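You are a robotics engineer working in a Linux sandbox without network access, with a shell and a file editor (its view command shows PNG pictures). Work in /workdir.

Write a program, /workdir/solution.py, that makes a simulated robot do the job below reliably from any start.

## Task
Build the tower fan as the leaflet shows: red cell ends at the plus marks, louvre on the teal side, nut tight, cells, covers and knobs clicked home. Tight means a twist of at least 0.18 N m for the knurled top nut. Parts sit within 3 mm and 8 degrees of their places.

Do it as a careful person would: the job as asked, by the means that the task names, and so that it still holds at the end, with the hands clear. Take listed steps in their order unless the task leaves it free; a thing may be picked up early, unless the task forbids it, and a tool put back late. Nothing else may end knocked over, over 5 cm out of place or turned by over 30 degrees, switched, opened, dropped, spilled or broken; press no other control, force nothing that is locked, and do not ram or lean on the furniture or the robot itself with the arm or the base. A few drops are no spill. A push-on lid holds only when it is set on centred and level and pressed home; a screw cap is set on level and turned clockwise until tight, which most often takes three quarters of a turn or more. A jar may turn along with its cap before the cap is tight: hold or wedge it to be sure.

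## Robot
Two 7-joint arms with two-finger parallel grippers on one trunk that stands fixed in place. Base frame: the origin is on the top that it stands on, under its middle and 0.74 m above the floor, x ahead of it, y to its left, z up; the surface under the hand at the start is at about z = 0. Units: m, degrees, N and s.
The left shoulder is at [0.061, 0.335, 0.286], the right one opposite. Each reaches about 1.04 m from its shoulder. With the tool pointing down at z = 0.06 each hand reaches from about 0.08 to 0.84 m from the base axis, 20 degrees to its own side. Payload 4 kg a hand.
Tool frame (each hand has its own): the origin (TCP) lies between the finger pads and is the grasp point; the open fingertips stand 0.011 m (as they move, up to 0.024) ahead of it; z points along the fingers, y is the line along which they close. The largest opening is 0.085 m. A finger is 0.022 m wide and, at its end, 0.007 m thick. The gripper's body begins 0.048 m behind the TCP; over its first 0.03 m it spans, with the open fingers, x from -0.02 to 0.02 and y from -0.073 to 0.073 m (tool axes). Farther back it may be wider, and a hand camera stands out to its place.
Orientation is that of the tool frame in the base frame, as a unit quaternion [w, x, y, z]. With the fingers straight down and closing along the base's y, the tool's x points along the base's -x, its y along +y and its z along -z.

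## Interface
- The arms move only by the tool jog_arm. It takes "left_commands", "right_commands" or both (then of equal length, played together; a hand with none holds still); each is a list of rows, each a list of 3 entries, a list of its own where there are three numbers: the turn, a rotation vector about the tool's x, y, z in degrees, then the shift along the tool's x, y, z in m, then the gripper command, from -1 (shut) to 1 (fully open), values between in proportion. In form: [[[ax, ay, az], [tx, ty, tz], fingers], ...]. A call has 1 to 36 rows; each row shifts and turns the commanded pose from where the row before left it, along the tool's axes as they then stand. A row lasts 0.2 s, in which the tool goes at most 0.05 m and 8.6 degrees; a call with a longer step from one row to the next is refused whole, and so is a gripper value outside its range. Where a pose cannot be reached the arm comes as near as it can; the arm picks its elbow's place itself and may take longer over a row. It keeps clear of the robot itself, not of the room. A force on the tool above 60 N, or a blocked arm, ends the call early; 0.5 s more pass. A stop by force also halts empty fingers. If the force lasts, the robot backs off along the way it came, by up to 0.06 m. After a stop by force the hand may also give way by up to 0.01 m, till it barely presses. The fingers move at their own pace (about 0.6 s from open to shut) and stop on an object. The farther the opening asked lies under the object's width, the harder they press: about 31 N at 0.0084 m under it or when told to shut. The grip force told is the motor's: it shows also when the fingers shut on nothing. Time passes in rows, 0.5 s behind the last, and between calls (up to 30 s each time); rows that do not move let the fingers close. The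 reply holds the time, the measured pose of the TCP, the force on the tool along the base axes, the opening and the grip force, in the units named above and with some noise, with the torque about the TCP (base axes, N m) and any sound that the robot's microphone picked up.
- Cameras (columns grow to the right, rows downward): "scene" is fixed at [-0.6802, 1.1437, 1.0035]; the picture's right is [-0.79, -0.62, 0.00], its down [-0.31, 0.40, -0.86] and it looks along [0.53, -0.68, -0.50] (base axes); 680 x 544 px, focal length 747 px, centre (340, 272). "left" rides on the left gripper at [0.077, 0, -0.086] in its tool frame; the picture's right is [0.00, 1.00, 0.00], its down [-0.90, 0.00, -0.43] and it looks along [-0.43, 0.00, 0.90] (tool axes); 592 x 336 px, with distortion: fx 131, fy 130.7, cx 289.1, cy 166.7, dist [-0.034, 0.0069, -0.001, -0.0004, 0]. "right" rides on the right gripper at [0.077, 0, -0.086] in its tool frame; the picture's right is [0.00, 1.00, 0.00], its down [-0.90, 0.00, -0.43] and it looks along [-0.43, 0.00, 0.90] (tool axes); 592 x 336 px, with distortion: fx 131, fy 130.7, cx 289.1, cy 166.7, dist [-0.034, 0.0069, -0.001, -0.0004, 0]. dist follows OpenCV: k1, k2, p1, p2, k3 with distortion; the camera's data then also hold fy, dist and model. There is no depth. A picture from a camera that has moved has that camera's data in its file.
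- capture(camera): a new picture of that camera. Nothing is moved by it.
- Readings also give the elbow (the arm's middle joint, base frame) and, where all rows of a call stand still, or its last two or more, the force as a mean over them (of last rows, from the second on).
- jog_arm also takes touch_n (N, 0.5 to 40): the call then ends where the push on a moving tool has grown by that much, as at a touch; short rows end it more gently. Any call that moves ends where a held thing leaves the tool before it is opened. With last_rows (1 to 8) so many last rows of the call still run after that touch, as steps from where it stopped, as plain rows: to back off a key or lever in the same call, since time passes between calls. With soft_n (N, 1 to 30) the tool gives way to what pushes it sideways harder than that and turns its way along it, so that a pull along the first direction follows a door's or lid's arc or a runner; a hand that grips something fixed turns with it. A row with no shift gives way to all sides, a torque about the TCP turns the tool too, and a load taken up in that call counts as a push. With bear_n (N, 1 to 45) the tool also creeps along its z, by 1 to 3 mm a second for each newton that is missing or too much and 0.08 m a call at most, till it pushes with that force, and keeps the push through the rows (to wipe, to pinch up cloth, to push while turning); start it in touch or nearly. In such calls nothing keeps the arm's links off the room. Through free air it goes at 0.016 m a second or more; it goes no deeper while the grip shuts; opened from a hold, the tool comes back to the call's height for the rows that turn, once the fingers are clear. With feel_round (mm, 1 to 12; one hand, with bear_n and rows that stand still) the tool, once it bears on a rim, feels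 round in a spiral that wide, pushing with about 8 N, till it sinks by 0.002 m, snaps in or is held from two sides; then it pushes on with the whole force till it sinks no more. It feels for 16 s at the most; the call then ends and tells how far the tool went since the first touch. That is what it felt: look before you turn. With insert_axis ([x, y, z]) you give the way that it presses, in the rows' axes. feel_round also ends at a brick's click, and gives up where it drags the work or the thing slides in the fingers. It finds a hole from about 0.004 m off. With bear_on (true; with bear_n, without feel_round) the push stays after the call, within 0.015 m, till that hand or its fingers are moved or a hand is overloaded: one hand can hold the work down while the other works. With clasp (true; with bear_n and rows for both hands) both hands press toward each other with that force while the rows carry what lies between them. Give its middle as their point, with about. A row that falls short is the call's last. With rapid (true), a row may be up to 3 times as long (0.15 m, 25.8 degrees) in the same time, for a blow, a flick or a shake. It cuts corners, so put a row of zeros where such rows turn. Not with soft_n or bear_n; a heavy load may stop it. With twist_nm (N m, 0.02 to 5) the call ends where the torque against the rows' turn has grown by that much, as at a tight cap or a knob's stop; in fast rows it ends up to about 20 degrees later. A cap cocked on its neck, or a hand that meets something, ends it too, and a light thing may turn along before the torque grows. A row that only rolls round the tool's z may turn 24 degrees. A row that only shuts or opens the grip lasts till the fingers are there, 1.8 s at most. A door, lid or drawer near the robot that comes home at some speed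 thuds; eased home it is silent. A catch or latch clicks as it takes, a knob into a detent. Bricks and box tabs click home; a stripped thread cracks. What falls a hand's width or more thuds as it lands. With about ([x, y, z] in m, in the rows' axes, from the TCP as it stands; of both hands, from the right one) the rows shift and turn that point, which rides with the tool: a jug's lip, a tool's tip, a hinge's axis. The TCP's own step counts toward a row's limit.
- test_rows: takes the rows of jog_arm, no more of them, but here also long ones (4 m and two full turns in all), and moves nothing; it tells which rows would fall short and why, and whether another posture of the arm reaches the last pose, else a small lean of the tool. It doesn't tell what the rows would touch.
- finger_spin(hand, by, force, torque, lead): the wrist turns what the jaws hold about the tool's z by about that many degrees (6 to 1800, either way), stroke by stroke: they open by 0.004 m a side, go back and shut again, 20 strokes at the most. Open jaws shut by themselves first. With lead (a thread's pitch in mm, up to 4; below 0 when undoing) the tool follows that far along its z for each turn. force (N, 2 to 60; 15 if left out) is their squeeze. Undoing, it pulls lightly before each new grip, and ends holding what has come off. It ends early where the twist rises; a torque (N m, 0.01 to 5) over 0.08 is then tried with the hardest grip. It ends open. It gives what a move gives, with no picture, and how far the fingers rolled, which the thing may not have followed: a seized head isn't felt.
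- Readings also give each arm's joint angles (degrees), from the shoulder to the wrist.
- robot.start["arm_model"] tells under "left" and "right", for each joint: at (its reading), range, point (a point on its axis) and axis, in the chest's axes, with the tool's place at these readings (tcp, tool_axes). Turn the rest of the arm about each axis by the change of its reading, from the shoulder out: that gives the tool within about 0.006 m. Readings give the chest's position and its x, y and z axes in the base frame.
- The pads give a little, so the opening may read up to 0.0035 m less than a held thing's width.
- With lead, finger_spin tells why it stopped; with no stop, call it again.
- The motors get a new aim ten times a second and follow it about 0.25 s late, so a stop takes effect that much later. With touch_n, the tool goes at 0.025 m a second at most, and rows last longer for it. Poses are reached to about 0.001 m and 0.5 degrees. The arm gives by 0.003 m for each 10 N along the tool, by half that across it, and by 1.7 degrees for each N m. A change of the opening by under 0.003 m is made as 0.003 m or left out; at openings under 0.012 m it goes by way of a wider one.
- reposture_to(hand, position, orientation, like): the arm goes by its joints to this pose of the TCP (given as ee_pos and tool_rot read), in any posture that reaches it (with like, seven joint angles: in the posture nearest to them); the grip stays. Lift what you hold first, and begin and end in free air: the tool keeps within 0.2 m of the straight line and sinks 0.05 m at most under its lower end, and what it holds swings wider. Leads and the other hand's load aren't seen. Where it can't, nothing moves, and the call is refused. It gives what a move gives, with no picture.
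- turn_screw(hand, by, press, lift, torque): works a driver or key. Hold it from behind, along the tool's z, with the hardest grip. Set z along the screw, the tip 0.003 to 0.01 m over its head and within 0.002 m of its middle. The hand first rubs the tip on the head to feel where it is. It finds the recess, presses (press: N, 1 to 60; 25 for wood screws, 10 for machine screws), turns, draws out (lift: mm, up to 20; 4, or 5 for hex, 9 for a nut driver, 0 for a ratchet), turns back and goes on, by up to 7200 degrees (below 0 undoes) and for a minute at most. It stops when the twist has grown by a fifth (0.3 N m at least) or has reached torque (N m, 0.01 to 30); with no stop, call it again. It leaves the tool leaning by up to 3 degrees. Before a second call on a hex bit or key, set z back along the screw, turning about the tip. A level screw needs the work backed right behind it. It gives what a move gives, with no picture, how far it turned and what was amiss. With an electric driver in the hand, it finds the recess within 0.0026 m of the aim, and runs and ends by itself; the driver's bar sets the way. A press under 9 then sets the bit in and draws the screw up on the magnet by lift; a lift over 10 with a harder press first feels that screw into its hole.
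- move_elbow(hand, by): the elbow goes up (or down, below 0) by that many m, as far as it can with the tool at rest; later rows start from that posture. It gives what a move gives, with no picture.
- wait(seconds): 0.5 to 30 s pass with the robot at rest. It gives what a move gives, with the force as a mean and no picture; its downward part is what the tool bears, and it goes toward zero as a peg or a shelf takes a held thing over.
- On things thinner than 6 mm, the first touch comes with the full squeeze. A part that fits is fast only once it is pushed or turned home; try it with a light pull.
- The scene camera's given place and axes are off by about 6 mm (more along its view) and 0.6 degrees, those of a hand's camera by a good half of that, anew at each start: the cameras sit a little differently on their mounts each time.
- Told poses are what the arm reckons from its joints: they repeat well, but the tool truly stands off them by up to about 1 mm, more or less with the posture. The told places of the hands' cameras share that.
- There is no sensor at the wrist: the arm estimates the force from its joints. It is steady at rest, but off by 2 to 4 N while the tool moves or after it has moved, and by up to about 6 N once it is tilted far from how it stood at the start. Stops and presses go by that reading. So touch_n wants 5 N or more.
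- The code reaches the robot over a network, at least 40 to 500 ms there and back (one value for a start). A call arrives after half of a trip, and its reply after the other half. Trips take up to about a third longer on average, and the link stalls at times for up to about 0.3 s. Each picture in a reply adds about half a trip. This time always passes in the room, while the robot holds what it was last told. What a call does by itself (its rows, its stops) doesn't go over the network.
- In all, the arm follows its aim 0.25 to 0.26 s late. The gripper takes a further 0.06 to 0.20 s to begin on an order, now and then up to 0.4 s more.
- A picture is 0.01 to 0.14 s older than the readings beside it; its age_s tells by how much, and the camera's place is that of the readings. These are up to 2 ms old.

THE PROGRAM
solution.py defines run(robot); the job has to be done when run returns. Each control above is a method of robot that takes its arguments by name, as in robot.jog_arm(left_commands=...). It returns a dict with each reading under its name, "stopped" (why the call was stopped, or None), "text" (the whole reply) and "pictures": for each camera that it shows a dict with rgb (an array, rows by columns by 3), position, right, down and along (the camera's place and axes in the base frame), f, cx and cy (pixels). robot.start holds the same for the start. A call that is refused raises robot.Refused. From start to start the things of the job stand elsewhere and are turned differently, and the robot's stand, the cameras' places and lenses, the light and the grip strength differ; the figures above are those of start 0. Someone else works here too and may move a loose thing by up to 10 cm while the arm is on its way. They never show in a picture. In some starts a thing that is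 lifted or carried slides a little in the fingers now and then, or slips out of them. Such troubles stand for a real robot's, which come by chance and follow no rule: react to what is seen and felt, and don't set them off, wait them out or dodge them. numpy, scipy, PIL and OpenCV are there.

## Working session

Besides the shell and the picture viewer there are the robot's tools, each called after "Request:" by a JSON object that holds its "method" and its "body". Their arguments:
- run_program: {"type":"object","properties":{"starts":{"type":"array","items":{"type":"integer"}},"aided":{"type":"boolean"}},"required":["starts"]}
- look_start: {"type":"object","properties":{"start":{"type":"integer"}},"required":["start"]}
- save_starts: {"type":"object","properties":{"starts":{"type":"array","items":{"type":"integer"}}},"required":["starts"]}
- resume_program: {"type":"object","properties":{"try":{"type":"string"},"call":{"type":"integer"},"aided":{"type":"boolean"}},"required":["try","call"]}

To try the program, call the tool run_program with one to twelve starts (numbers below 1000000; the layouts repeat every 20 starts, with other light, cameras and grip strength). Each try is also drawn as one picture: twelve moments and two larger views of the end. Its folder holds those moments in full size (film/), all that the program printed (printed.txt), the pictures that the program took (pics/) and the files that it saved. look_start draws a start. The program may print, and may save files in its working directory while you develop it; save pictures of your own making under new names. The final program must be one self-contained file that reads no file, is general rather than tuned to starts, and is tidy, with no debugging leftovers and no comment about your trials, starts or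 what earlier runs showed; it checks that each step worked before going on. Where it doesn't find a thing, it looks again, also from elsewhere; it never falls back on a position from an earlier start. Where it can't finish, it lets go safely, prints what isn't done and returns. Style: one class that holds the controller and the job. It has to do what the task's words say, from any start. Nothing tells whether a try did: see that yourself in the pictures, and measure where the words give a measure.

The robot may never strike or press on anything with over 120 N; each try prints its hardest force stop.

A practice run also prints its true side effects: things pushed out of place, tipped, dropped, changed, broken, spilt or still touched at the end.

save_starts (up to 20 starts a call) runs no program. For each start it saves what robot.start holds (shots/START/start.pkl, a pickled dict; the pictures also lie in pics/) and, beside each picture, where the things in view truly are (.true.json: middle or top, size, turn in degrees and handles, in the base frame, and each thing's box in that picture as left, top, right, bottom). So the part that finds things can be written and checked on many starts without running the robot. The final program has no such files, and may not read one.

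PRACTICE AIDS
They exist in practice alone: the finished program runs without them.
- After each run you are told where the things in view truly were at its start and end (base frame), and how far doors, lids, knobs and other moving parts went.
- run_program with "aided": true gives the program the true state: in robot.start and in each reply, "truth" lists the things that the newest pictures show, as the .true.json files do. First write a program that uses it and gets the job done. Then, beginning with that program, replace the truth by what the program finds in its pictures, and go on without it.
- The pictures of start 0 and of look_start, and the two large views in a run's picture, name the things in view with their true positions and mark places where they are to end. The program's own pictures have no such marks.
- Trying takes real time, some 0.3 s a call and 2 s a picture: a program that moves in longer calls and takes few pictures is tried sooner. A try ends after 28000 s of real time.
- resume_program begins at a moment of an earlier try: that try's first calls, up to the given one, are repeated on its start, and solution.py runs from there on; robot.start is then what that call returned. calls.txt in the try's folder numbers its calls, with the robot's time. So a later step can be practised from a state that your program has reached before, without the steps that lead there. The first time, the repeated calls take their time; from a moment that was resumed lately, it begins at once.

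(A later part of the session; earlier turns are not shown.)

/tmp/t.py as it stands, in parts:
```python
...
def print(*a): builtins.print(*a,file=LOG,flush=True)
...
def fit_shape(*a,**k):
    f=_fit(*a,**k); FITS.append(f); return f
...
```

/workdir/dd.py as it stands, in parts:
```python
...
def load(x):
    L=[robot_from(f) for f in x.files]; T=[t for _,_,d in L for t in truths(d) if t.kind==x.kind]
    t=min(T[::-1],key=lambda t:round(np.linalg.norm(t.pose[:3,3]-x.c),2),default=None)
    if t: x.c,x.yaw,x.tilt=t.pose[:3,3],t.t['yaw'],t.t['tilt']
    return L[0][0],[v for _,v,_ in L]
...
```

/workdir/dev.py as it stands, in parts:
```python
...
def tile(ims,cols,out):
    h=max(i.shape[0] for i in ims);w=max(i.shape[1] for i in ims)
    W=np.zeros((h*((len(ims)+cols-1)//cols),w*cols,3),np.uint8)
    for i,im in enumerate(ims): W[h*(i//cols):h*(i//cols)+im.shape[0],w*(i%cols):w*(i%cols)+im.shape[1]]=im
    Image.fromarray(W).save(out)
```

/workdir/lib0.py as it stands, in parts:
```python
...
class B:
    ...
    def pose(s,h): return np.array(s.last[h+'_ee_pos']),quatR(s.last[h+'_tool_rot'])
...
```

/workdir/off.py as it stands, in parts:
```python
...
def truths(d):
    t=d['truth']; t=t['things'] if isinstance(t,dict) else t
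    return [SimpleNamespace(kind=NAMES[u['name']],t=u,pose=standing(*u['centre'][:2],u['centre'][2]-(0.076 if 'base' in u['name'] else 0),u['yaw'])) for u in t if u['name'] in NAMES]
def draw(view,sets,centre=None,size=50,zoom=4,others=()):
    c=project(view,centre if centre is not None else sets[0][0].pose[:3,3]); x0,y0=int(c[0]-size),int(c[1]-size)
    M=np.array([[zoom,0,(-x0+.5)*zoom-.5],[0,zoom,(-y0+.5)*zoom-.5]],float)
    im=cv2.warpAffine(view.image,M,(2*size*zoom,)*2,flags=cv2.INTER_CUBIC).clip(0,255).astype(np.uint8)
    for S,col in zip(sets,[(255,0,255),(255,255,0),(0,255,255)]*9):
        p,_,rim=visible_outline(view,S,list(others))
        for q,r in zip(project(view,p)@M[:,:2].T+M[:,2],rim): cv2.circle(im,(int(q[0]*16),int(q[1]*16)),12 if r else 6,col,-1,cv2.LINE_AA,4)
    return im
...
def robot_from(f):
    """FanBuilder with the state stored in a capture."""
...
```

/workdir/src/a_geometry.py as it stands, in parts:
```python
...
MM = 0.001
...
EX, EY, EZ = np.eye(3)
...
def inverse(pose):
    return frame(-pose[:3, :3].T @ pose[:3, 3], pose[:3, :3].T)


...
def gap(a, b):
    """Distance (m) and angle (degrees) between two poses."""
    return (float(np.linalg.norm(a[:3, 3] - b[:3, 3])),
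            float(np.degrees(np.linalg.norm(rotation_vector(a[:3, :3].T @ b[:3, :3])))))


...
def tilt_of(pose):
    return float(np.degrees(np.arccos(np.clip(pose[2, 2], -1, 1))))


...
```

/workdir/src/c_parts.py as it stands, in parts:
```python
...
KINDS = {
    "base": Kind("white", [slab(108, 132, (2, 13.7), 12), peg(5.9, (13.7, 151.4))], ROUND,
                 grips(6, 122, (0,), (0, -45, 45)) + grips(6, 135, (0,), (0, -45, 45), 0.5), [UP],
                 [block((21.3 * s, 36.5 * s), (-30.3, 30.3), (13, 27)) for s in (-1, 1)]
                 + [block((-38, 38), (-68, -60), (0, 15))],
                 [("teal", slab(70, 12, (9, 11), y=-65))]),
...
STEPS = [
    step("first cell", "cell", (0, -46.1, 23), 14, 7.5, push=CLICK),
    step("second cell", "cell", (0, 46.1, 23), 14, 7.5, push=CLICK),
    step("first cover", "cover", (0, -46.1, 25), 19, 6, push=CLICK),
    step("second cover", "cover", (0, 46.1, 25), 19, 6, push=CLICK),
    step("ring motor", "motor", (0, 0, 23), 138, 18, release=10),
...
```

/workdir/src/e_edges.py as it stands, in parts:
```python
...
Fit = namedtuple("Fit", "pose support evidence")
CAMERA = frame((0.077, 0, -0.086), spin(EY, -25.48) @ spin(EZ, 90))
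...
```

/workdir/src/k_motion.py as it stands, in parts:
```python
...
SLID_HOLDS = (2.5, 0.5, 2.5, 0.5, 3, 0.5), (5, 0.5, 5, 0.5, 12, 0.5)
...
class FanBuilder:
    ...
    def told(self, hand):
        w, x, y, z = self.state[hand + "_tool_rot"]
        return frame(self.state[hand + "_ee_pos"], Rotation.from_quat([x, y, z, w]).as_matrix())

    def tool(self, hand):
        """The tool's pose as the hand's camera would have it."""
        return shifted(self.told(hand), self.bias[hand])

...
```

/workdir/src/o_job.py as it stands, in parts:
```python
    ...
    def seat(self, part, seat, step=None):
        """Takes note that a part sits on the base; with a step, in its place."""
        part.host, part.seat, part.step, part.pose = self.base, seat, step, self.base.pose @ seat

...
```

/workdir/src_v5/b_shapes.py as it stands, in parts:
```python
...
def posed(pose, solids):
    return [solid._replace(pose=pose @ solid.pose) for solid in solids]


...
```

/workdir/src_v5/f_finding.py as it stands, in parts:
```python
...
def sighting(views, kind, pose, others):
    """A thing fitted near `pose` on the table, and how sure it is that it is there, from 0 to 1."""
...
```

```bash
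cd /workdir && cat src/f_finding.py | sed -n 1,150p; cat h2.py
```

```text
# ---------------------------------------------------------------- finding things by their colours

# Limits of log red/green, log blue/green and log brightness, each against the table beside the spot,
# and how softly they end.
ANY = (-9, 9)
COLOURS = {
    "table": ((-0.03, 0.03), (-0.03, 0.03), (-0.3, 0.12), (0.04, 0.04, 0.2)),
    "white": ((0.0, 0.13), (-0.19, -0.08), (0.1, 9), (0.08, 0.05, 0.4)),
    "cream": ((0.08, 0.25), (-0.36, -0.21), (0.2, 9), (0.08, 0.05, 0.4)),
    "shadow": ((-0.04, 0.04), (-0.04, 0.04), (-0.8, 0), (0.05, 0.05, 0.2)),
    "grey": ((-0.05, 0.3), (-0.4, 0.05), (-9, 9), (0.08, 0.08, 1)),
    "tan": ((0.1, 0.4), (-0.8, -0.24), (-1, 9), (0.08, 0.06, 0.4)),
    "pale": ((-0.04, 0.12), (-0.12, 0.04), (0.28, 9), (0.08, 0.06, 0.26)),
    "dark": ((-0.05, 0.6), (-0.6, 0.05), (-9, -0.3), (0.08, 0.08, 0.27)),
    "black": ((-0.2, 0.3), (-0.3, 0.2), (-9, -1.0), (0.2, 0.2, 0.6)),
    "green": ((-9, -0.4), (-9, -0.35), ANY, (0.25, 0.17, 1)),
    "red": ((0.45, 9), (-0.35, 0.15), ANY, (0.28, 0.15, 1)),
    "teal": ((-9, -0.35), (-0.17, 0.05), ANY, (0.25, 0.1, 1)),
    "blue": ((-9, -0.15), (0.18, 9), ANY, (0.12, 0.1, 1)),
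}
Sighting = namedtuple("Sighting", "pose score support")
UNSEEN = Sighting(None, 0.0, 0.0)
CELL = 3 * MM
TABLE_GREY = 105
WORKTOP = ((-0.18, 0.6), (-0.84, 0.66))
OFF_THE_TABLE = [block((-9e5, -150), (-9e5, 9e5), (-9e5, 2))] + [
    block((-9e5, 9e5), y, (-9e5, 2)) for y in ((-9e5, -810), (630, 9e5))]


def score_of(seen):
    return seen.score


def make_view(hand, picture, mount, opening, solids):
    """A hand camera's picture, with what the robot leaves clear in it and its tints against the table."""
    axes = np.column_stack([picture[name] for name in ("right", "down", "along")])
    told = frame(picture["position"], Rotation.from_matrix(axes).as_matrix())
    lens = (picture["f"], picture["fy"], picture["cx"], picture["cy"], *picture["dist"])
    beads = hand_beads(opening)
    beads = beads[beads[:, 0] < 0.03]
    beads = np.column_stack([apply(told @ inverse(CAMERA), beads[:, :3]), beads[:, 3] + 1.5 * MM])
    image = cv2.GaussianBlur(picture["rgb"].astype(np.float32), (0, 0), 0.5)
    view = View(hand, image, told, twisted(told, mount), lens, solids, beads, None, None)

    size, logs = image.shape[1::-1], np.log(image + 3)
    tint = np.dstack([logs[..., 0] - logs[..., 1], logs[..., 2] - logs[..., 1], logs.mean(2)])
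    coarse = cv2.resize(tint, None, fx=0.25, fy=0.25, interpolation=cv2.INTER_AREA)
    points = back_project(view, 4.0 * np.indices(coarse.shape[:2])[::-1].transpose(1, 2, 0) + 1.5)
    clear = ~hidden(points, view.pose[:3, 3], solids, beads).reshape(coarse.shape[:2])
    on_table = clear & (np.abs(points[:, :2] - (0.16, -0.07)) < (0.23, 0.46)).all(1).reshape(clear.shape)
    table = np.median(coarse[on_table if on_table.sum() > 50 else clear], axis=0)
    gain = np.float32(np.clip(TABLE_GREY / np.exp(table[2]), 1, 2))
    for _ in range(3):
        weight = (clear * np.exp(-0.5 * (((coarse - table) / (0.03, 0.03, 0.2)) ** 2).sum(2)))[..., None]
        spread = cv2.GaussianBlur(np.dstack([weight * (coarse - table), weight]), (0, 0), 4)
        table = table + spread[..., :3] / (spread[..., 3:] + 0.05)
    tint = (tint - cv2.resize(table, size)).astype(np.float32)
    return view._replace(image=image * gain, clear=cv2.resize(clear.astype(np.float32), size), tint=tint)


def coloured(tints, colour):
    """How well tints match a colour, from 0 to 1."""
    *limits, softness = COLOURS[colour]
    low, high = np.array(limits).T
    return (1 - np.maximum(low - tints, tints - high) / softness).clip(0, 1).prod(-1)


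def colour_share(views, points, colour, others=()):
    """How much of a colour the views show at each point, and how well they see it."""
    total, seen = np.zeros(len(points)), np.zeros(len(points))
    for view in views:
        eye = view.pose[:3, 3]
        weight = (0.3 / np.linalg.norm(points - eye, axis=1).clip(0.2)) ** 3
        near = np.flatnonzero(weight > 0.1)
        pixels = project(view, points[near])
        weight = weight[near] * in_picture(view, pixels) * sample(view.clear, pixels) * ~hidden(points[near], eye, others)
        total[near] += weight * coloured(sample(view.tint, pixels), colour)
        seen[near] += weight
    return total / (seen + 0.03), seen


def lattice(area, height):
    """Points a CELL apart over an area (its x limits and its y limits), as x by y by 3."""
    x, y = (np.arange(low, high + CELL / 2, CELL) for low, high in area)
    return np.stack(np.broadcast_arrays(x[:, None], y, height), -1)


def stencils(kind, pose):
    """A level slice through each coloured piece of a thing, and the table round it, with a weight for each point."""
    result = []
    for colour, solid in [(kind.colour, kind.solids[0])] + kind.spots:
        solid = posed(pose, [solid])[0]
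        extent = np.abs(solid.pose[:3, :3]) @ solid.half
        reach = np.ceil((np.abs(solid.pose[:2, 3] - pose[:2, 3]) + extent[:2]) / CELL + 3) * CELL
        height = solid.pose[2, 3] + extent[2] * (0.95 if abs(solid.pose[2, 2]) > 0.9 or not solid.radius else 0.4)
        points = lattice(np.column_stack([pose[:2, 3] - reach, pose[:2, 3] + reach]), height)
        apart = distance(solid, points)
        inside, ring = apart < 0, (apart > CELL) & (apart < 3 * CELL)
        result.append((colour, points, inside / max(inside.sum(), 1) - ring / ring.sum()))
    reach = np.ceil(radius_of(kind) / CELL + 9) * CELL
    points = lattice(pose[:2, 3:] + (-reach, reach), 0)
    ring = np.abs(np.linalg.norm((points - pose[:3, 3])[..., :2], axis=2) - reach + 2 * CELL) < 2 * CELL
    return result + [("table", points, ring / ring.sum())]


def radius_of(kind):
    return np.linalg.norm(kind.solids[0].half[:2]) if kind.solids[0].radius < kind.solids[0].half[0] else kind.solids[0].half.max()


def overall(scores):
    """One score from those of a thing's stencils."""
    *pieces, table = np.clip(scores, 0, 1)
    return (np.exp(np.log(np.add(pieces, 0.03)).mean(0)) - 0.03) * np.minimum(table / 0.6, 1)


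def likeness(views, kind, pose, others=()):
    """How well the views show a thing's colours inside it and not round it, from 0 to 1."""
    scores = []
    for colour, points, weights in stencils(kind, pose):
        shares, seen = colour_share(views, points[weights != 0], colour, others)
        seen, inside = seen.clip(0, 0.3), weights[weights != 0] > 0
        scores.append(np.subtract(*(shares[k] @ seen[k] / (seen[k].sum() + 0.02 * k.sum() + 1e-9) for k in (inside, ~inside))))
    return float(max(overall(scores), 0))


def likely_poses(views, kind, rest, area, others, count):
    """The likeliest free places in an area for a thing that rests like `rest`, but for its place and its yaw."""
    first = posed(rest, kind.solids)[0]
    is_round = first.radius >= first.half[0] and abs(first.pose[2, 2]) > 0.9
    yaws = [0] if is_round else np.arange(0, 360 if kind.spots else 180, 5 if first.half.max() > 0.05 else 10)
    padded = np.array(area) + np.array([-1, 1]) * np.ceil(first.half.max() / CELL + 6) * CELL
    maps, scores = {}, []
    for yaw in yaws:
        pieces = []
        for colour, points, weights in stencils(kind, standing(0, 0, 0, yaw) @ rest):
            layer = colour, round(points[0, 0, 2], 3)
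            if layer not in maps:
                grid = lattice(padded, layer[1])
                maps[layer] = colour_share(views, grid.reshape(-1, 3), colour)[0].reshape(grid.shape[:2])
            pieces.append(cv2.filter2D(maps[layer], -1, weights))
        scores.append(overall(pieces))
    best, turn = np.max(scores, 0), np.argmax(scores, 0)
    within = ((grid[..., :2] >= np.array(area)[:, 0]) & (grid[..., :2] <= np.array(area)[:, 1])).all(-1)
    peaks = np.argwhere(within & (best == maximum_filter(best, 7)) & (best > 0.02))
    poses = [standing(*grid[i, j, :2], 0, yaws[turn[i, j]]) @ rest for i, j in peaks[np.argsort(-best[tuple(peaks.T)])]]
    return list(itertools.islice((pose for pose in poses if is_free(kind, pose, others)), count))


exec(open('/workdir/off.py').read())
out=[]
fs=sorted(glob.glob('runs/01[689]*/cap*put_*'))[int(sys.argv[1])::2]
for f in fs:
    s,v,d=robot_from(f)
    if not s.held or s.held.part.kind=='base': continue
    h=s.held; K=KINDS[h.part.kind]; tool=v.told@inverse(CAMERA); v=v._replace(solids=v.solids[len(K.solids):])
    T=[t for t in truths(d) if t.kind==h.part.kind and gap(t.pose,tool@h.in_hand)[0]<.02]
    if not T: continue
    t=min(T,key=lambda t:gap(t.pose,tool@h.in_hand)[0]); others=s.others()+posed(tool@h.in_hand,K.extras)
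    F=[fit_shape([v],K.solids,tool@h.grasped,h.spread,others,tool)]+[fit_shape([v],K.solids,tool@h.grasped,sp,others,tool,3) for sp in SLID_HOLDS]
    B=[t for t in truths(d) if t.kind=='base']; bias=(s.base.pose[:3,3]-B[0].pose[:3,3]) if B else np.zeros(3)
    out.append(dict(f=f,kind=h.part.kind,fits=[tuple(x) for x in F],truth=t.pose[:3,3],tilt=t.t['tilt'],bias=bias,nom=tool@h.grasped,tool=tool))
pickle.dump(out,open(f'/tmp/h2_{sys.argv[1]}.pk','wb'))
```

```bash
cd /workdir && sed -n 150,184p src/f_finding.py; export OMP_NUM_THREADS=1 OPENBLAS_NUM_THREADS=1; cat > q1.py <<'E'
exec(open('/workdir/off.py').read())
ims=[]
f='runs/020_start112/cap_0390_put_louvre.pkl'
s,v,d=robot_from(f); h=s.held; K=KINDS[h.part.kind]; tool=v.told@inverse(CAMERA); v=v._replace(solids=v.solids[len(K.solids):])
others=s.others()
F=[fit_shape([v],K.solids,tool@h.grasped,h.spread,others,tool)]+[fit_shape([v],K.solids,tool@h.grasped,sp,others,tool,3) for sp in SLID_HOLDS]
print([(round(x.support,2),round(x.evidence,2)) for x in F])
ims.append(draw(v,[posed(F[0].pose,K.solids),posed(F[1].pose,K.solids)],F[0].pose[:3,3]+.04*EZ,50,6,others))
s,v,d=robot_from('runs/020_start122/cap_0125_take_cover.pkl')
p=min([t for t in s.things if t.kind=='cover'],key=lambda t:gap(t.pose,v.pose)[0]); K=KINDS['cover']
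a=sighting([v],K,p.pose,s.others(p)); t=min([t for t in truths(d) if t.kind=='cover'],key=lambda t:gap(t.pose,p.pose)[0]); b=sighting([v],K,t.pose,s.others(p))
print(a[1:],b[1:])
ims.append(draw(v,[posed(a.pose,K.solids),posed(b.pose,K.solids)],p.pose[:3,3],75,4))
tile(ims,2,'v/a.png')
E
python q1.py
```

```text
def is_free(kind, pose, others):
    """Whether a thing can be at `pose` without lying deep in other things."""
    beads = beads_in(posed(pose, kind.solids[:1]))
    return clearance(others, beads[None, :, :3], beads[:, 3])[0] > -5 * MM


def nearest_views(views, pose, count):
    """The views that see a place from nearest."""
    seen = [colour_share([view], pose[None, :3, 3], "table")[1][0] for view in views]
    return [views[k] for k in np.argsort(seen)[::-1][:count] if seen[k] > 0]


def sighting(views, kind, pose, others):
    """A thing fitted near `pose` on the table, and how sure it is that it is there, from 0 to 1."""
    views = nearest_views(views, pose, 6)
    if not views:
        return Sighting(pose, 0.0, 0.0)
    fit = fit_shape(views, kind.solids, pose, (3, 3, 0, 0, 0, 3), others + posed(pose, kind.extras))
    return Sighting(fit.pose, float(np.sqrt(fit.support * likeness(views, kind, fit.pose, others))), fit.support)


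def front_wall(views, others):
    """Solids for the cartons and the leaning leaflet that stand where the free table ends."""
    grid = lattice(((0.3, 0.62), WORKTOP[1]), 0)
    shares, seen = colour_share(views, grid.reshape(-1, 3), "table", others)
    evidence = gaussian_filter1d(((shares - 0.35) * seen.clip(0, 0.2)).reshape(grid.shape[:2]), 3, axis=1).cumsum(0)
    known = evidence.max(0) > 0.8
    y = grid[0, :, 1]
    front = np.interp(y, y[known], grid[evidence.argmax(0), 0, 0][known]) if known.any() else np.full(len(y), 0.38)
    solids = []
    for strip in np.array_split(np.arange(len(y)), 25):
        x, across = np.percentile(front[strip], 25) / MM, (y[strip[0]] / MM - 2, y[strip[-1]] / MM + 2)
        solids += [block((x, 900), across, (0, 185)), block((x + 50, 900), across, (0, 290))]
    return solids
[(0.61, 0.47), (0.66, 0.59), (0.41, 0.36)]
(0.6330774050032957, 0.6562450276900977) (0.8475518457399988, 0.8071952245923839)
```

View /workdir/v/a.png

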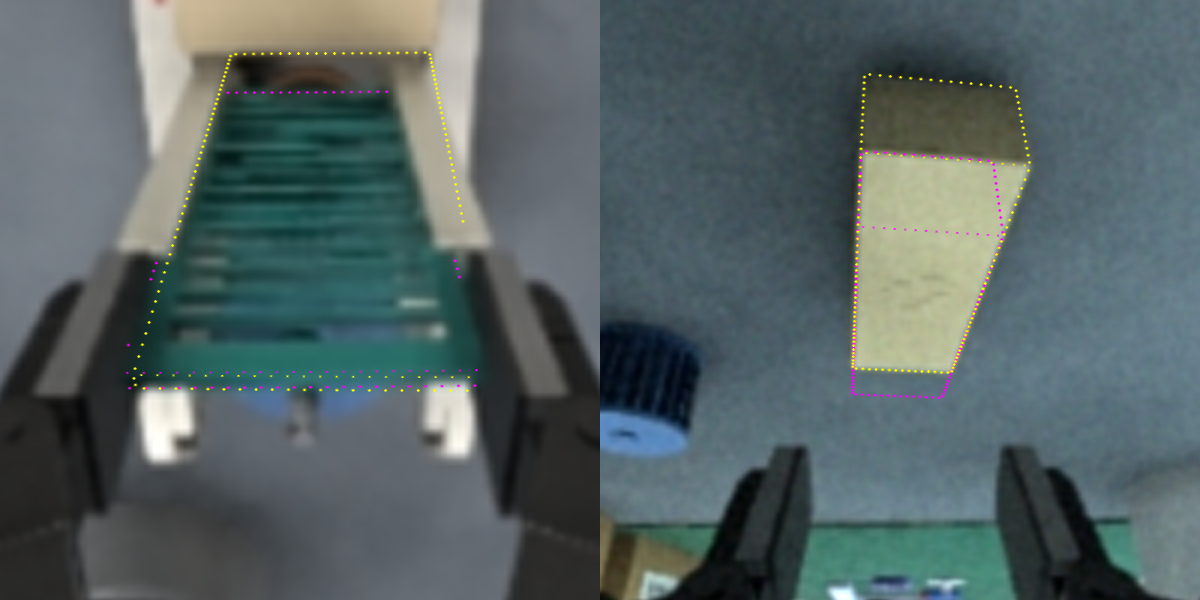

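```bash
cd /workdir && export OMP_NUM_THREADS=1 OPENBLAS_NUM_THREADS=1; sed -i "s#runs/01\[689\]\*#runs/0[12][6890]*#" h2.py && ls -d runs/0[12][6890]* | wc -l; (timeout 560 python h2.py 0 & timeout 560 python h2.py 1; wait); cat > h6.py <<'E'
exec(open('/workdir/off.py').read())
D=sum((pickle.load(open(f'/tmp/h2_{k}.pk','rb')) for k in (0,1)),[]); D.sort(key=lambda r:r['f'])
post=[]
for r in D:
    d=pickle.load(open(r['f'],'rb')); steps=[s for s in STEPS if s.kind==r['kind'] and s.name not in d['steps']]
    if not steps: continue
    st=steps[0]; z=r['nom'][2,3]-st.seat[2,3]
    r['post']=z<st.entry+2.5*MM; r['step']=st; r['z']=z
    post.append(r)
pickle.dump([{k:(tuple(v) if k=='step' else v) for k,v in r.items()} for r in post],open('/tmp/h6.pk','wb'))
print(len(post),sum(r['post'] for r in post))
E
python h6.py
```

```text
42
1797 533
```

```bash
cd /workdir && cat > h7.py <<'E'
exec(open('/workdir/off.py').read())
D=pickle.load(open('/tmp/h6.pk','rb'))
for r in D:
    if not r['post']: continue
    F=[Fit(*f) for f in r['fits']]; best=F[0]
    for f,g in zip(F[1:],(1,.6)):
        if best.support<g and f.evidence>best.evidence+.1: best=f
    ez=lambda f:(f.pose[2,3]-r['truth'][2]-r['bias'][2])*1000
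    big=abs(ez(F[0]))>2.5 or r['tilt']>4
    if best is not F[0] and (abs(ez(best)-ez(F[0]))>2 or gap(best.pose,F[0].pose)[1]>4) or big:
        print(r['f'][5:8],r['f'][14:17].strip('/'),r['f'].split('cap_')[1][:4],r['kind'],'z%.0f'%(r['z']*1000),'nom %.2f/%.2f ez%.0f t%.0f'%(F[0].support,F[0].evidence,ez(F[0]),tilt_of(F[0].pose)),'-' if best is F[0] else 'pick %.2f/%.2f ez%.0f t%.0f'%(best.support,best.evidence,ez(best),tilt_of(best.pose)),'T',r['tilt'])
E
python h7.py
```

```text
016 59 0185 cell z5 nom 0.72/0.58 ez-1 t0 - T 44
016 61 0111 cell z6 nom 0.45/0.36 ez-0 t1 - T 46
016 70 0166 cell z15 nom 0.60/0.49 ez-1 t0 - T 118
016 70 0170 cell z14 nom 0.58/0.47 ez-0 t1 - T 117
016 70 0174 cell z5 nom 0.44/0.36 ez-1 t1 - T 117
018 102 0157 cell z5 nom 0.47/0.39 ez1 t0 - T 78
018 102 0279 cell z5 nom 0.46/0.37 ez-1 t0 - T 15
018 102 0733 side z0 nom 0.56/0.49 ez-4 t1 - T 1
018 102 1898 nut z5 nom 0.40/0.32 ez-4 t1 - T 72
018 103 1318 plate z7 nom 0.67/0.60 ez3 t0 - T 179
018 103 1323 plate z5 nom 0.53/0.47 ez3 t1 pick 0.66/0.59 ez3 t1 T 179
018 103 1328 plate z21 nom 0.64/0.57 ez3 t1 - T 179
018 103 1333 plate z9 nom 0.63/0.57 ez3 t1 - T 179
018 103 1338 plate z21 nom 0.61/0.55 ez4 t2 - T 179
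018 103 1352 plate z8 nom 0.64/0.58 ez4 t1 - T 180
018 103 1357 plate z9 nom 0.64/0.58 ez4 t1 - T 180
018 103 1362 plate z21 nom 0.59/0.53 ez2 t2 - T 180
018 103 1367 plate z8 nom 0.58/0.52 ez3 t1 - T 180
018 103 1372 plate z20 nom 0.57/0.52 ez3 t0 - T 178
018 103 1386 plate z8 nom 0.66/0.59 ez4 t1 - T 180
018 103 1391 plate z8 nom 0.65/0.58 ez4 t1 - T 179
018 103 1396 plate z8 nom 0.64/0.58 ez4 t1 - T 180
018 103 1401 plate z9 nom 0.64/0.58 ez5 t1 - T 178
018 103 1406 plate z20 nom 0.62/0.56 ez3 t1 - T 178
018 103 1488 plate z6 nom 0.51/0.46 ez3 t1 - T 180
018 103 1493 plate z6 nom 0.52/0.47 ez3 t1 - T 180
018 103 1498 plate z6 nom 0.50/0.45 ez3 t1 - T 180
018 103 1503 plate z6 nom 0.51/0.46 ez3 t1 - T 180
018 103 1508 plate z6 nom 0.51/0.46 ez3 t1 - T 180
018 103 1525 plate z6 nom 0.53/0.47 ez3 t0 - T 180
018 103 1530 plate z6 nom 0.53/0.47 ez3 t1 - T 180
018 103 1535 plate z6 nom 0.49/0.44 ez1 t3 pick 0.63/0.57 ez3 t2 T 178
018 103 1550 plate z21 nom 0.63/0.56 ez3 t0 - T 178
018 103 1555 plate z9 nom 0.64/0.57 ez3 t1 - T 180
018 103 1560 plate z8 nom 0.63/0.56 ez3 t1 - T 179
018 103 1565 plate z9 nom 0.62/0.56 ez3 t1 - T 180
018 103 1570 plate z9 nom 0.61/0.55 ez3 t1 - T 180
018 103 1648 plate z8 nom 0.52/0.46 ez2 t2 - T 179
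018 103 1653 plate z8 nom 0.46/0.41 ez2 t1 pick 0.59/0.53 ez2 t2 T 180
018 103 1658 plate z20 nom 0.63/0.56 ez2 t1 - T 179
018 103 1663 plate z9 nom 0.60/0.54 ez2 t2 - T 180
018 103 1668 plate z21 nom 0.61/0.54 ez3 t1 - T 179
018 103 1682 plate z8 nom 0.59/0.53 ez1 t2 - T 180
018 103 1687 plate z8 nom 0.60/0.54 ez1 t2 - T 180
018 103 1692 plate z20 nom 0.57/0.50 ez1 t1 - T 178
018 103 1697 plate z8 nom 0.58/0.52 ez1 t2 - T 180
018 103 1702 plate z20 nom 0.57/0.51 ez2 t0 - T 178
018 103 1716 plate z8 nom 0.59/0.53 ez2 t1 - T 180
018 103 1721 plate z8 nom 0.58/0.51 ez2 t1 - T 180
018 103 1726 plate z20 nom 0.54/0.48 ez2 t1 - T 179
018 103 1731 plate z8 nom 0.56/0.50 ez1 t1 - T 180
018 103 1736 plate z20 nom 0.55/0.49 ez2 t0 - T 179
018 103 1821 plate z5 nom 0.52/0.46 ez2 t1 pick 0.66/0.59 ez3 t1 T 179
018 103 1826 plate z9 nom 0.50/0.44 ez3 t2 pick 0.62/0.55 ez2 t2 T 179
018 103 1831 plate z9 nom 0.63/0.56 ez2 t2 - T 179
018 103 1836 plate z8 nom 0.64/0.57 ez2 t2 - T 179
018 103 1841 plate z8 nom 0.63/0.56 ez2 t2 - T 179
018 103 1855 plate z20 nom 0.64/0.57 ez2 t1 - T 177
018 103 1860 plate z20 nom 0.63/0.56 ez2 t0 - T 178
018 103 1865 plate z8 nom 0.63/0.56 ez2 t2 - T 180
018 103 1870 plate z20 nom 0.62/0.56 ez2 t1 - T 178
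018 103 1875 plate z8 nom 0.61/0.54 ez2 t0 - T 180
018 104 0556 drum z2 nom 0.61/0.51 ez0 t1 - T 180
018 105 0527 louvre z32 nom 0.47/0.36 ez-1 t0 pick 0.60/0.53 ez-1 t6 T 0
018 105 0542 louvre z31 nom 0.54/0.41 ez-1 t1 pick 0.60/0.51 ez-3 t6 T 0
018 105 0663 mesh z32 nom 0.76/0.56 ez2 t0 - T 179
018 106 0449 side z4 nom 0.59/0.51 ez4 t2 - T 1
018 106 0791 knob z1 nom 0.64/0.29 ez-1 t0 - T 6
018 107 0303 cell z4 nom 0.43/0.36 ez-1 t1 - T 23
018 108 0185 cell z6 nom 0.47/0.39 ez-0 t0 - T 20
018 108 1422 mesh z31 nom 0.72/0.58 ez3 t0 - T 1
018 109 0209 cell z10 nom 0.78/0.68 ez-3 t0 - T 9
018 109 0212 cell z6 nom 0.79/0.69 ez-5 t2 - T 13
019 111 0544 knob z-0 nom 0.33/0.20 ez-0 t1 pick 0.49/0.36 ez7 t1 T 2
019 112 0550 knob z0 nom 0.42/0.25 ez-1 t0 - T 11
019 115 0611 knob z1 nom 0.32/0.14 ez-1 t1 pick 0.67/0.27 ez-5 t9 T 2
019 117 0726 knob z1 nom 0.69/0.28 ez-3 t0 - T 7
019 119 0221 cell z9 nom 0.58/0.46 ez-0 t0 - T 154
019 119 0224 cell z15 nom 0.66/0.52 ez0 t0 - T 154
019 119 0227 cell z4 nom 0.46/0.37 ez-0 t0 - T 155
019 119 0681 knob z7 nom 0.63/0.25 ez-1 t0 - T 23
019 119 0686 knob z9 nom 0.43/0.21 ez0 t2 - T 25
019 119 0691 knob z8 nom 0.59/0.24 ez-6 t2 - T 26
019 119 0946 knob z4 nom 0.52/0.25 ez-1 t1 - T 11
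020 112 0390 louvre z31 nom 0.61/0.47 ez-0 t0 pick 0.66/0.59 ez-1 t6 T 0
020 112 0404 louvre z115 nom 0.45/0.40 ez-2 t2 - T 7
020 112 0409 louvre z115 nom 0.46/0.41 ez-1 t1 - T 6
020 112 0414 louvre z115 nom 0.45/0.40 ez-1 t4 - T 6
020 112 0419 louvre z115 nom 0.49/0.44 ez-3 t2 pick 0.62/0.54 ez-4 t4 T 7
020 112 0431 louvre z29 nom 0.74/0.56 ez-4 t2 - T 1
020 115 0580 knob z1 nom 0.36/0.16 ez-1 t0 - T 8
020 120 0116 cell z5 nom 0.64/0.51 ez-1 t0 - T 26
020 121 0343 side z5 nom 0.44/0.38 ez6 t1 - T 0
020 121 0348 side z5 nom 0.47/0.41 ez3 t2 - T 1
020 121 0516 nut z6 nom 0.32/0.24 ez-1 t0 pick 0.61/0.44 ez2 t2 T 0
020 122 0644 plate z1 nom 0.67/0.60 ez1 t1 pick 0.80/0.72 ez3 t5 T 0
020 122 0743 knob z2 nom 0.59/0.25 ez0 t0 - T 5
020 125 0195 cover z4 nom 0.64/0.54 ez4 t0 - T 1
020 125 0545 nut z5 nom 0.30/0.22 ez-1 t0 pick 0.44/0.34 ez3 t2 T 0
020 125 0550 nut z10 nom 0.47/0.36 ez4 t1 - T 1
020 125 0555 nut z12 nom 0.37/0.28 ez5 t1 - T 3
020 125 0560 nut z13 nom 0.41/0.32 ez6 t2 - T 3
020 125 0565 nut z12 nom 0.42/0.32 ez6 t2 - T 3
```

```bash
cd /workdir && grep -h -B4 "fell short" runs/0{18,19,20}*/log.txt | grep -v things | cut -c1-150 | tail -40; grep -B3 -A3 "show alike" runs/0{16,18,19,20}*/log.txt | cut -c1-150 | head -20; cat src/d_planning.py
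```

```text
  # 1054 jog_arm {} [197.5, -155.4, 113.7] z None F [-0.5, 1.7, 0.7] Tz 0.39 w 0.0852 |  stops so far: 1, the hardest at 84 N stopped in row 6 (left h
  INSPECT 1062 cell [217.0, -141.0, 10.0] sup 0.60 ([181.0, -149.0, 32.0], 'err [0.2, -0.5, 5.7] yaw 2.8 tilt 10.1/175')
  BRING_OUT 1062 [([181.0, -149.0, 32.0], 10)]
first cell: the left hand fell short
--
  # 282 jog_arm {'touch_n': 8} [380.0, -190.6, 52.1] z 32.6 F [0.8, 0.0, 0.9] Tz 0.07 w 0.0292 |  TOUCH
  # 283 jog_arm {'bear_n': 12, 'feel_round': 4} [373.6, -188.5, 45.3] z 25.8 F [4.8, -1.6, 8.2] Tz -0.02 w 0.0292 |  the left tool went since the firs
  # 284 jog_arm {'touch_n': 8} [373.6, -188.4, 45.3] z 25.8 F [5.0, -1.9, 8.1] Tz -0.02 w 0.0292 | 
  hold 285 [0.47, 0.46, 0.37] 102 moved [0.3, -0.1, -0.3] [0.0, -0.0, -0.1] err [-0.1, 0.4, 0.2] yaw -0.4 tilt 0.6/0 | nominal [0.3, 0.6, 0.2] yaw -0.
first cover: the left hand fell short
--
  # 1533 jog_arm {'bear_n': 12, 'feel_round': 4} [347.6, -230.2, 155.7] z 147.2 F [4.2, -8.0, 10.0] Tz 0.13 w 0.0581 |  the left tool went since the f
  # 1534 jog_arm {'touch_n': 8} [348.4, -233.4, 153.9] z 145.4 F [5.3, -9.7, 16.9] Tz 0.25 w 0.0581 | 
  hold 1535 [0.49, 0.63] 128 moved [-3.6, -0.1, -3.1] [0.1, -2.4, 0.2] err [-6.9, 0.2, 2.8] yaw 0.0 tilt 2.5/178 | nominal [-3.2, 0.5, -0.3] yaw 0.3 t
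  # 1536 jog_arm {} [344.9, -234.4, 159.1] z 151.1 F [4.0, -2.7, 1.5] Tz 0.21 w 0.0581 | 
top plate: the left hand fell short
--
  tower 83 0.6 moved [0.1, 0.1, 0.1] err [-1.5, -0.7, 0.4] yaw -0.0 tilt 0.0/0
  # 86 jog_arm {'touch_n': 34} [52.9, -127.1, 58.1] z None F [-0.1, 2.3, 1.4] Tz -0.03 w 0.0 |  heard: snap TOUCH
  pressed cell 34 excess 0.3 clicked True
== second cell call 88 clock 207.4 cpu 36
second cell: the left hand fell short
--
  # 457 jog_arm {'touch_n': 14} [141.4, 2.8, 163.9] z None F [0.7, 0.9, 2.8] Tz -0.24 w 0.0 |  TOUCH
  pressed plate 14 excess 0.8 clicked False
== nut call 459 clock 939.3 cpu 54
  BRING_OUT 459 [([253.0, -373.0, 10.0], 0)]
nut: the right hand fell short
runs/018_start103/log.txt-== looking round call 2 clock 5.1 cpu 0
runs/018_start103/log.txt:looking round: the base does not show alike in all pictures
runs/018_start103/log.txt-  RECOVER 40
runs/018_start103/log.txt-  things base(386,-237) rack(333,-437) side(310,-366) side(325,-413) louvre(331,-497) mesh(376,-482) cover(350,172) cover(10
runs/018_start103/log.txt-== making room call 114 clock 262.1 cpu 41
--
runs/020_start115/log.txt-== looking round call 2 clock 3.2 cpu 0
runs/020_start115/log.txt:looking round: the base does not show alike in all pictures
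runs/020_start115/log.txt-  RECOVER 42
runs/020_start115/log.txt-  things base(197,35) rack(350,-237) side(314,-171) side(338,-215) louvre(359,-296) mesh(401,-272) cover(196,327) cover(225,
runs/020_start115/log.txt-== making room call 116 clock 286.1 cpu 43


# ---------------------------------------------------------------- planning

Way = namedtuple("Way", "poses joints cost")
Plan = namedtuple("Plan", "hand part grip opening way cost")
JOINT_WEIGHTS = np.array([1.0, 1.0, 0.8, 0.8, 0.5, 0.5, 0.25])
SWIVELS = (0, -25, 25, -55, 55)
TIGHTEST = 1.0 * MM
HOVER = 0.045
CARRY_HEIGHT = 0.185
LEEWAY = 4 * MM  # over the table, from where a part is lowered by feel


def loosened(width):
    """The opening that lets go of a part."""
    return max(width + 6 * MM, 13 * MM)


def crowding(room):
    return 2 * (1 - room / 0.012).clip(0) ** 2


def best_way(arm, paths, beads, solids, near, bias=0.0):
    """The cheapest of some paths of tool poses (paths x poses x 4 x 4) with the posture at its start, or None."""
    if not len(paths):
        return None
    paths = np.array(paths)
    count, length = paths.shape[:2]
    room = clearance(solids, placed_beads(paths.reshape(-1, 4, 4), beads), beads[:, 3]).reshape(count, length).min(1)
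    open_paths = np.flatnonzero(room > TIGHTEST)
    if not len(open_paths):
        return None
    index, joints = postures(arm, paths[open_paths, -1], SWIVELS)
    index = open_paths[index]
    cost = (crowding(room) + bias)[index]
    margin, wrist = np.full(len(index), np.inf), np.full(len(index), np.inf)
    for k in reversed(range(length)):
        if not len(index):
            return None
        joints, reached = follow(arm, joints, paths[index, k], 3)
        margin = np.minimum(margin, limit_margin(arm, joints))
        wrist = np.minimum(wrist, np.minimum(np.abs(joints[:, 5]), joints[:, 3] - 0.2))
        keep = reached & (margin > np.radians(2)) & (wrist > np.radians(6))
        if k in (0, length - 1):
            free = arm_clearance(arm, joints[keep], solids, beads[-1:])
            cost[keep] += np.where(free > 4 * MM, 0.5 * crowding(free / 2.5), np.inf)
            keep &= np.isfinite(cost)
        index, joints, cost, margin, wrist = (a[keep] for a in (index, joints, cost, margin, wrist))
    if not len(index):
        return None
    cost += (1 - margin / np.radians(15)).clip(0) ** 2 + (1 - wrist / np.radians(25)).clip(0) ** 2
    cost += 0.12 * np.linalg.norm((joints - near) * JOINT_WEIGHTS, axis=1) + 0.3 * np.abs(joints[:, 2])
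    cost += 4 * sum(np.abs(joints - posture).max(1) < 0.7 for posture in arm.shunned)
    best = np.argmin(cost)
    return Way(paths[index[best]], joints[best], float(cost[best]))


def line(a, b, count):
    """Poses along a straight line, with both ends."""
    return np.array([blend(a, b, share) for share in np.linspace(0, 1, count)])


def way_down(at):
    """Poses that lead from afar to the hovering place over a tool pose, and from there straight down."""
    hover = raised(at, HOVER)
    return [shifted(hover, 0.04 * EZ - 0.03 * at[:3, 2]), hover, raised(at, HOVER / 2), at]


def sweep_is_free(arm, a, b, solids, beads, needed):
    """Whether the arm can swing straight from one posture to another."""
    joints = np.linspace(a, b, int(np.linalg.norm((b - a) * JOINT_WEIGHTS) / 0.03) + 3)
    tool = forward(arm, joints)[0][:, 7]
    along = unit(tool[-1] - tool[0])
    share = ((tool - tool[0]) @ along).clip(0, np.linalg.norm(tool[-1] - tool[0]))
    if np.linalg.norm(tool - tool[0] - np.outer(share, along), axis=1).max() > 0.15:
        return False
    if tool[:, 2].min() < min(tool[0, 2], tool[-1, 2]) - 0.035:
        return False
    return all(arm_clearance(arm, part, solids, beads).min() > needed for part in (joints[1::4], joints[1:-1]))


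def tool_track(arm, a, b):
    """The tool's poses, a row apart, in a straight swing from one posture to another."""
    fine = tool_poses(*forward(arm, np.linspace(a, b, 200))[::2])
    shift = np.linalg.norm(np.diff(fine[:, :3, 3], axis=0), axis=1)
    turn = np.linalg.norm(rotation_vector(fine[:-1, :3, :3].transpose(0, 2, 1) @ fine[1:, :3, :3]), axis=1)
    rows = np.r_[0, np.cumsum(np.maximum(shift / 0.04, np.degrees(turn) / 7))]
    return fine[np.searchsorted(rows, np.linspace(0, rows[-1], int(rows[-1]) + 2)[1:]).clip(0, 199)]


def can_trace(arm, joints, track, end, solids):
    """Whether the arm, moving its joints as little as it can, follows a track freely and ends near `end`."""
    trace = [joints]
    for pose in track:
        posture, reached = follow(arm, trace[-1][None], pose[None], 3)
        if not reached[0] or np.abs(posture[0] - trace[-1]).max() > 0.3:
            return False
        trace.append(posture[0])
    trace = np.array(trace)
    return (np.abs(trace[-1] - end).max() < np.radians(35) and limit_margin(arm, trace).min() > np.radians(4)
            and arm_clearance(arm, trace, solids, hand_beads(0)[-1:]).min() > 0.01)


def find_route(arm, start, goal, solids, beads, rng, direct):
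    """Postures that lead from `start` to `goal` in free straight swings (in one only if `direct`), or None."""
    ends = np.array([start, goal])
    room = np.minimum(arm_clearance(arm, ends, solids, beads), 0.022) - 2 * MM
    if direct and sweep_is_free(arm, start, goal, solids, beads, room.min()):
        return [goal]
    for spread in (0.06, 0.12, 0.2):
        seeds = start + rng.uniform(-0.15, 1.15, (120, 1)).clip(0, 1) * (goal - start)
        seeds += rng.normal(0, 2 * spread, seeds.shape)
        points, _, rotation = forward(arm, seeds)
        poses = tool_poses(points, rotation)
        poses[:, :2, 3] = (poses[:, :2, 3] + rng.normal(0, spread / 2, (120, 2))).clip((-0.2, -0.7), (0.45, 0.7))
        poses[:, 2, 3] = rng.uniform(0.16, 0.26 + spread, 120)
        nodes = follow(arm, seeds, poses, 4)[0]
        nodes = nodes[limit_margin(arm, nodes) > np.radians(5)]
        nodes = np.vstack([ends, nodes[arm_clearance(arm, nodes, solids, beads) > 0.025]])
        needed = np.r_[room, np.full(len(nodes) - 2, 0.02)]
        length = np.linalg.norm((nodes[:, None] - nodes) * JOINT_WEIGHTS, axis=2) + 0.5
        length[0, 1] = length[1, 0] = np.inf
        checked = set()
        for _ in range(150):
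            before = dijkstra(length, indices=1, return_predecessors=True)[1]
            if before[0] < 0:
                break
            path = [0]
            while path[-1] != 1:
                path.append(before[path[-1]])
            for i, j in zip(path, path[1:]):
                if (i, j) not in checked and not sweep_is_free(
                        arm, nodes[i], nodes[j], solids, beads, min(needed[i], needed[j])):
                    length[i, j] = length[j, i] = np.inf
                    break
                checked.add((i, j))
            else:
                return list(nodes[path[1:]])
    return None
```

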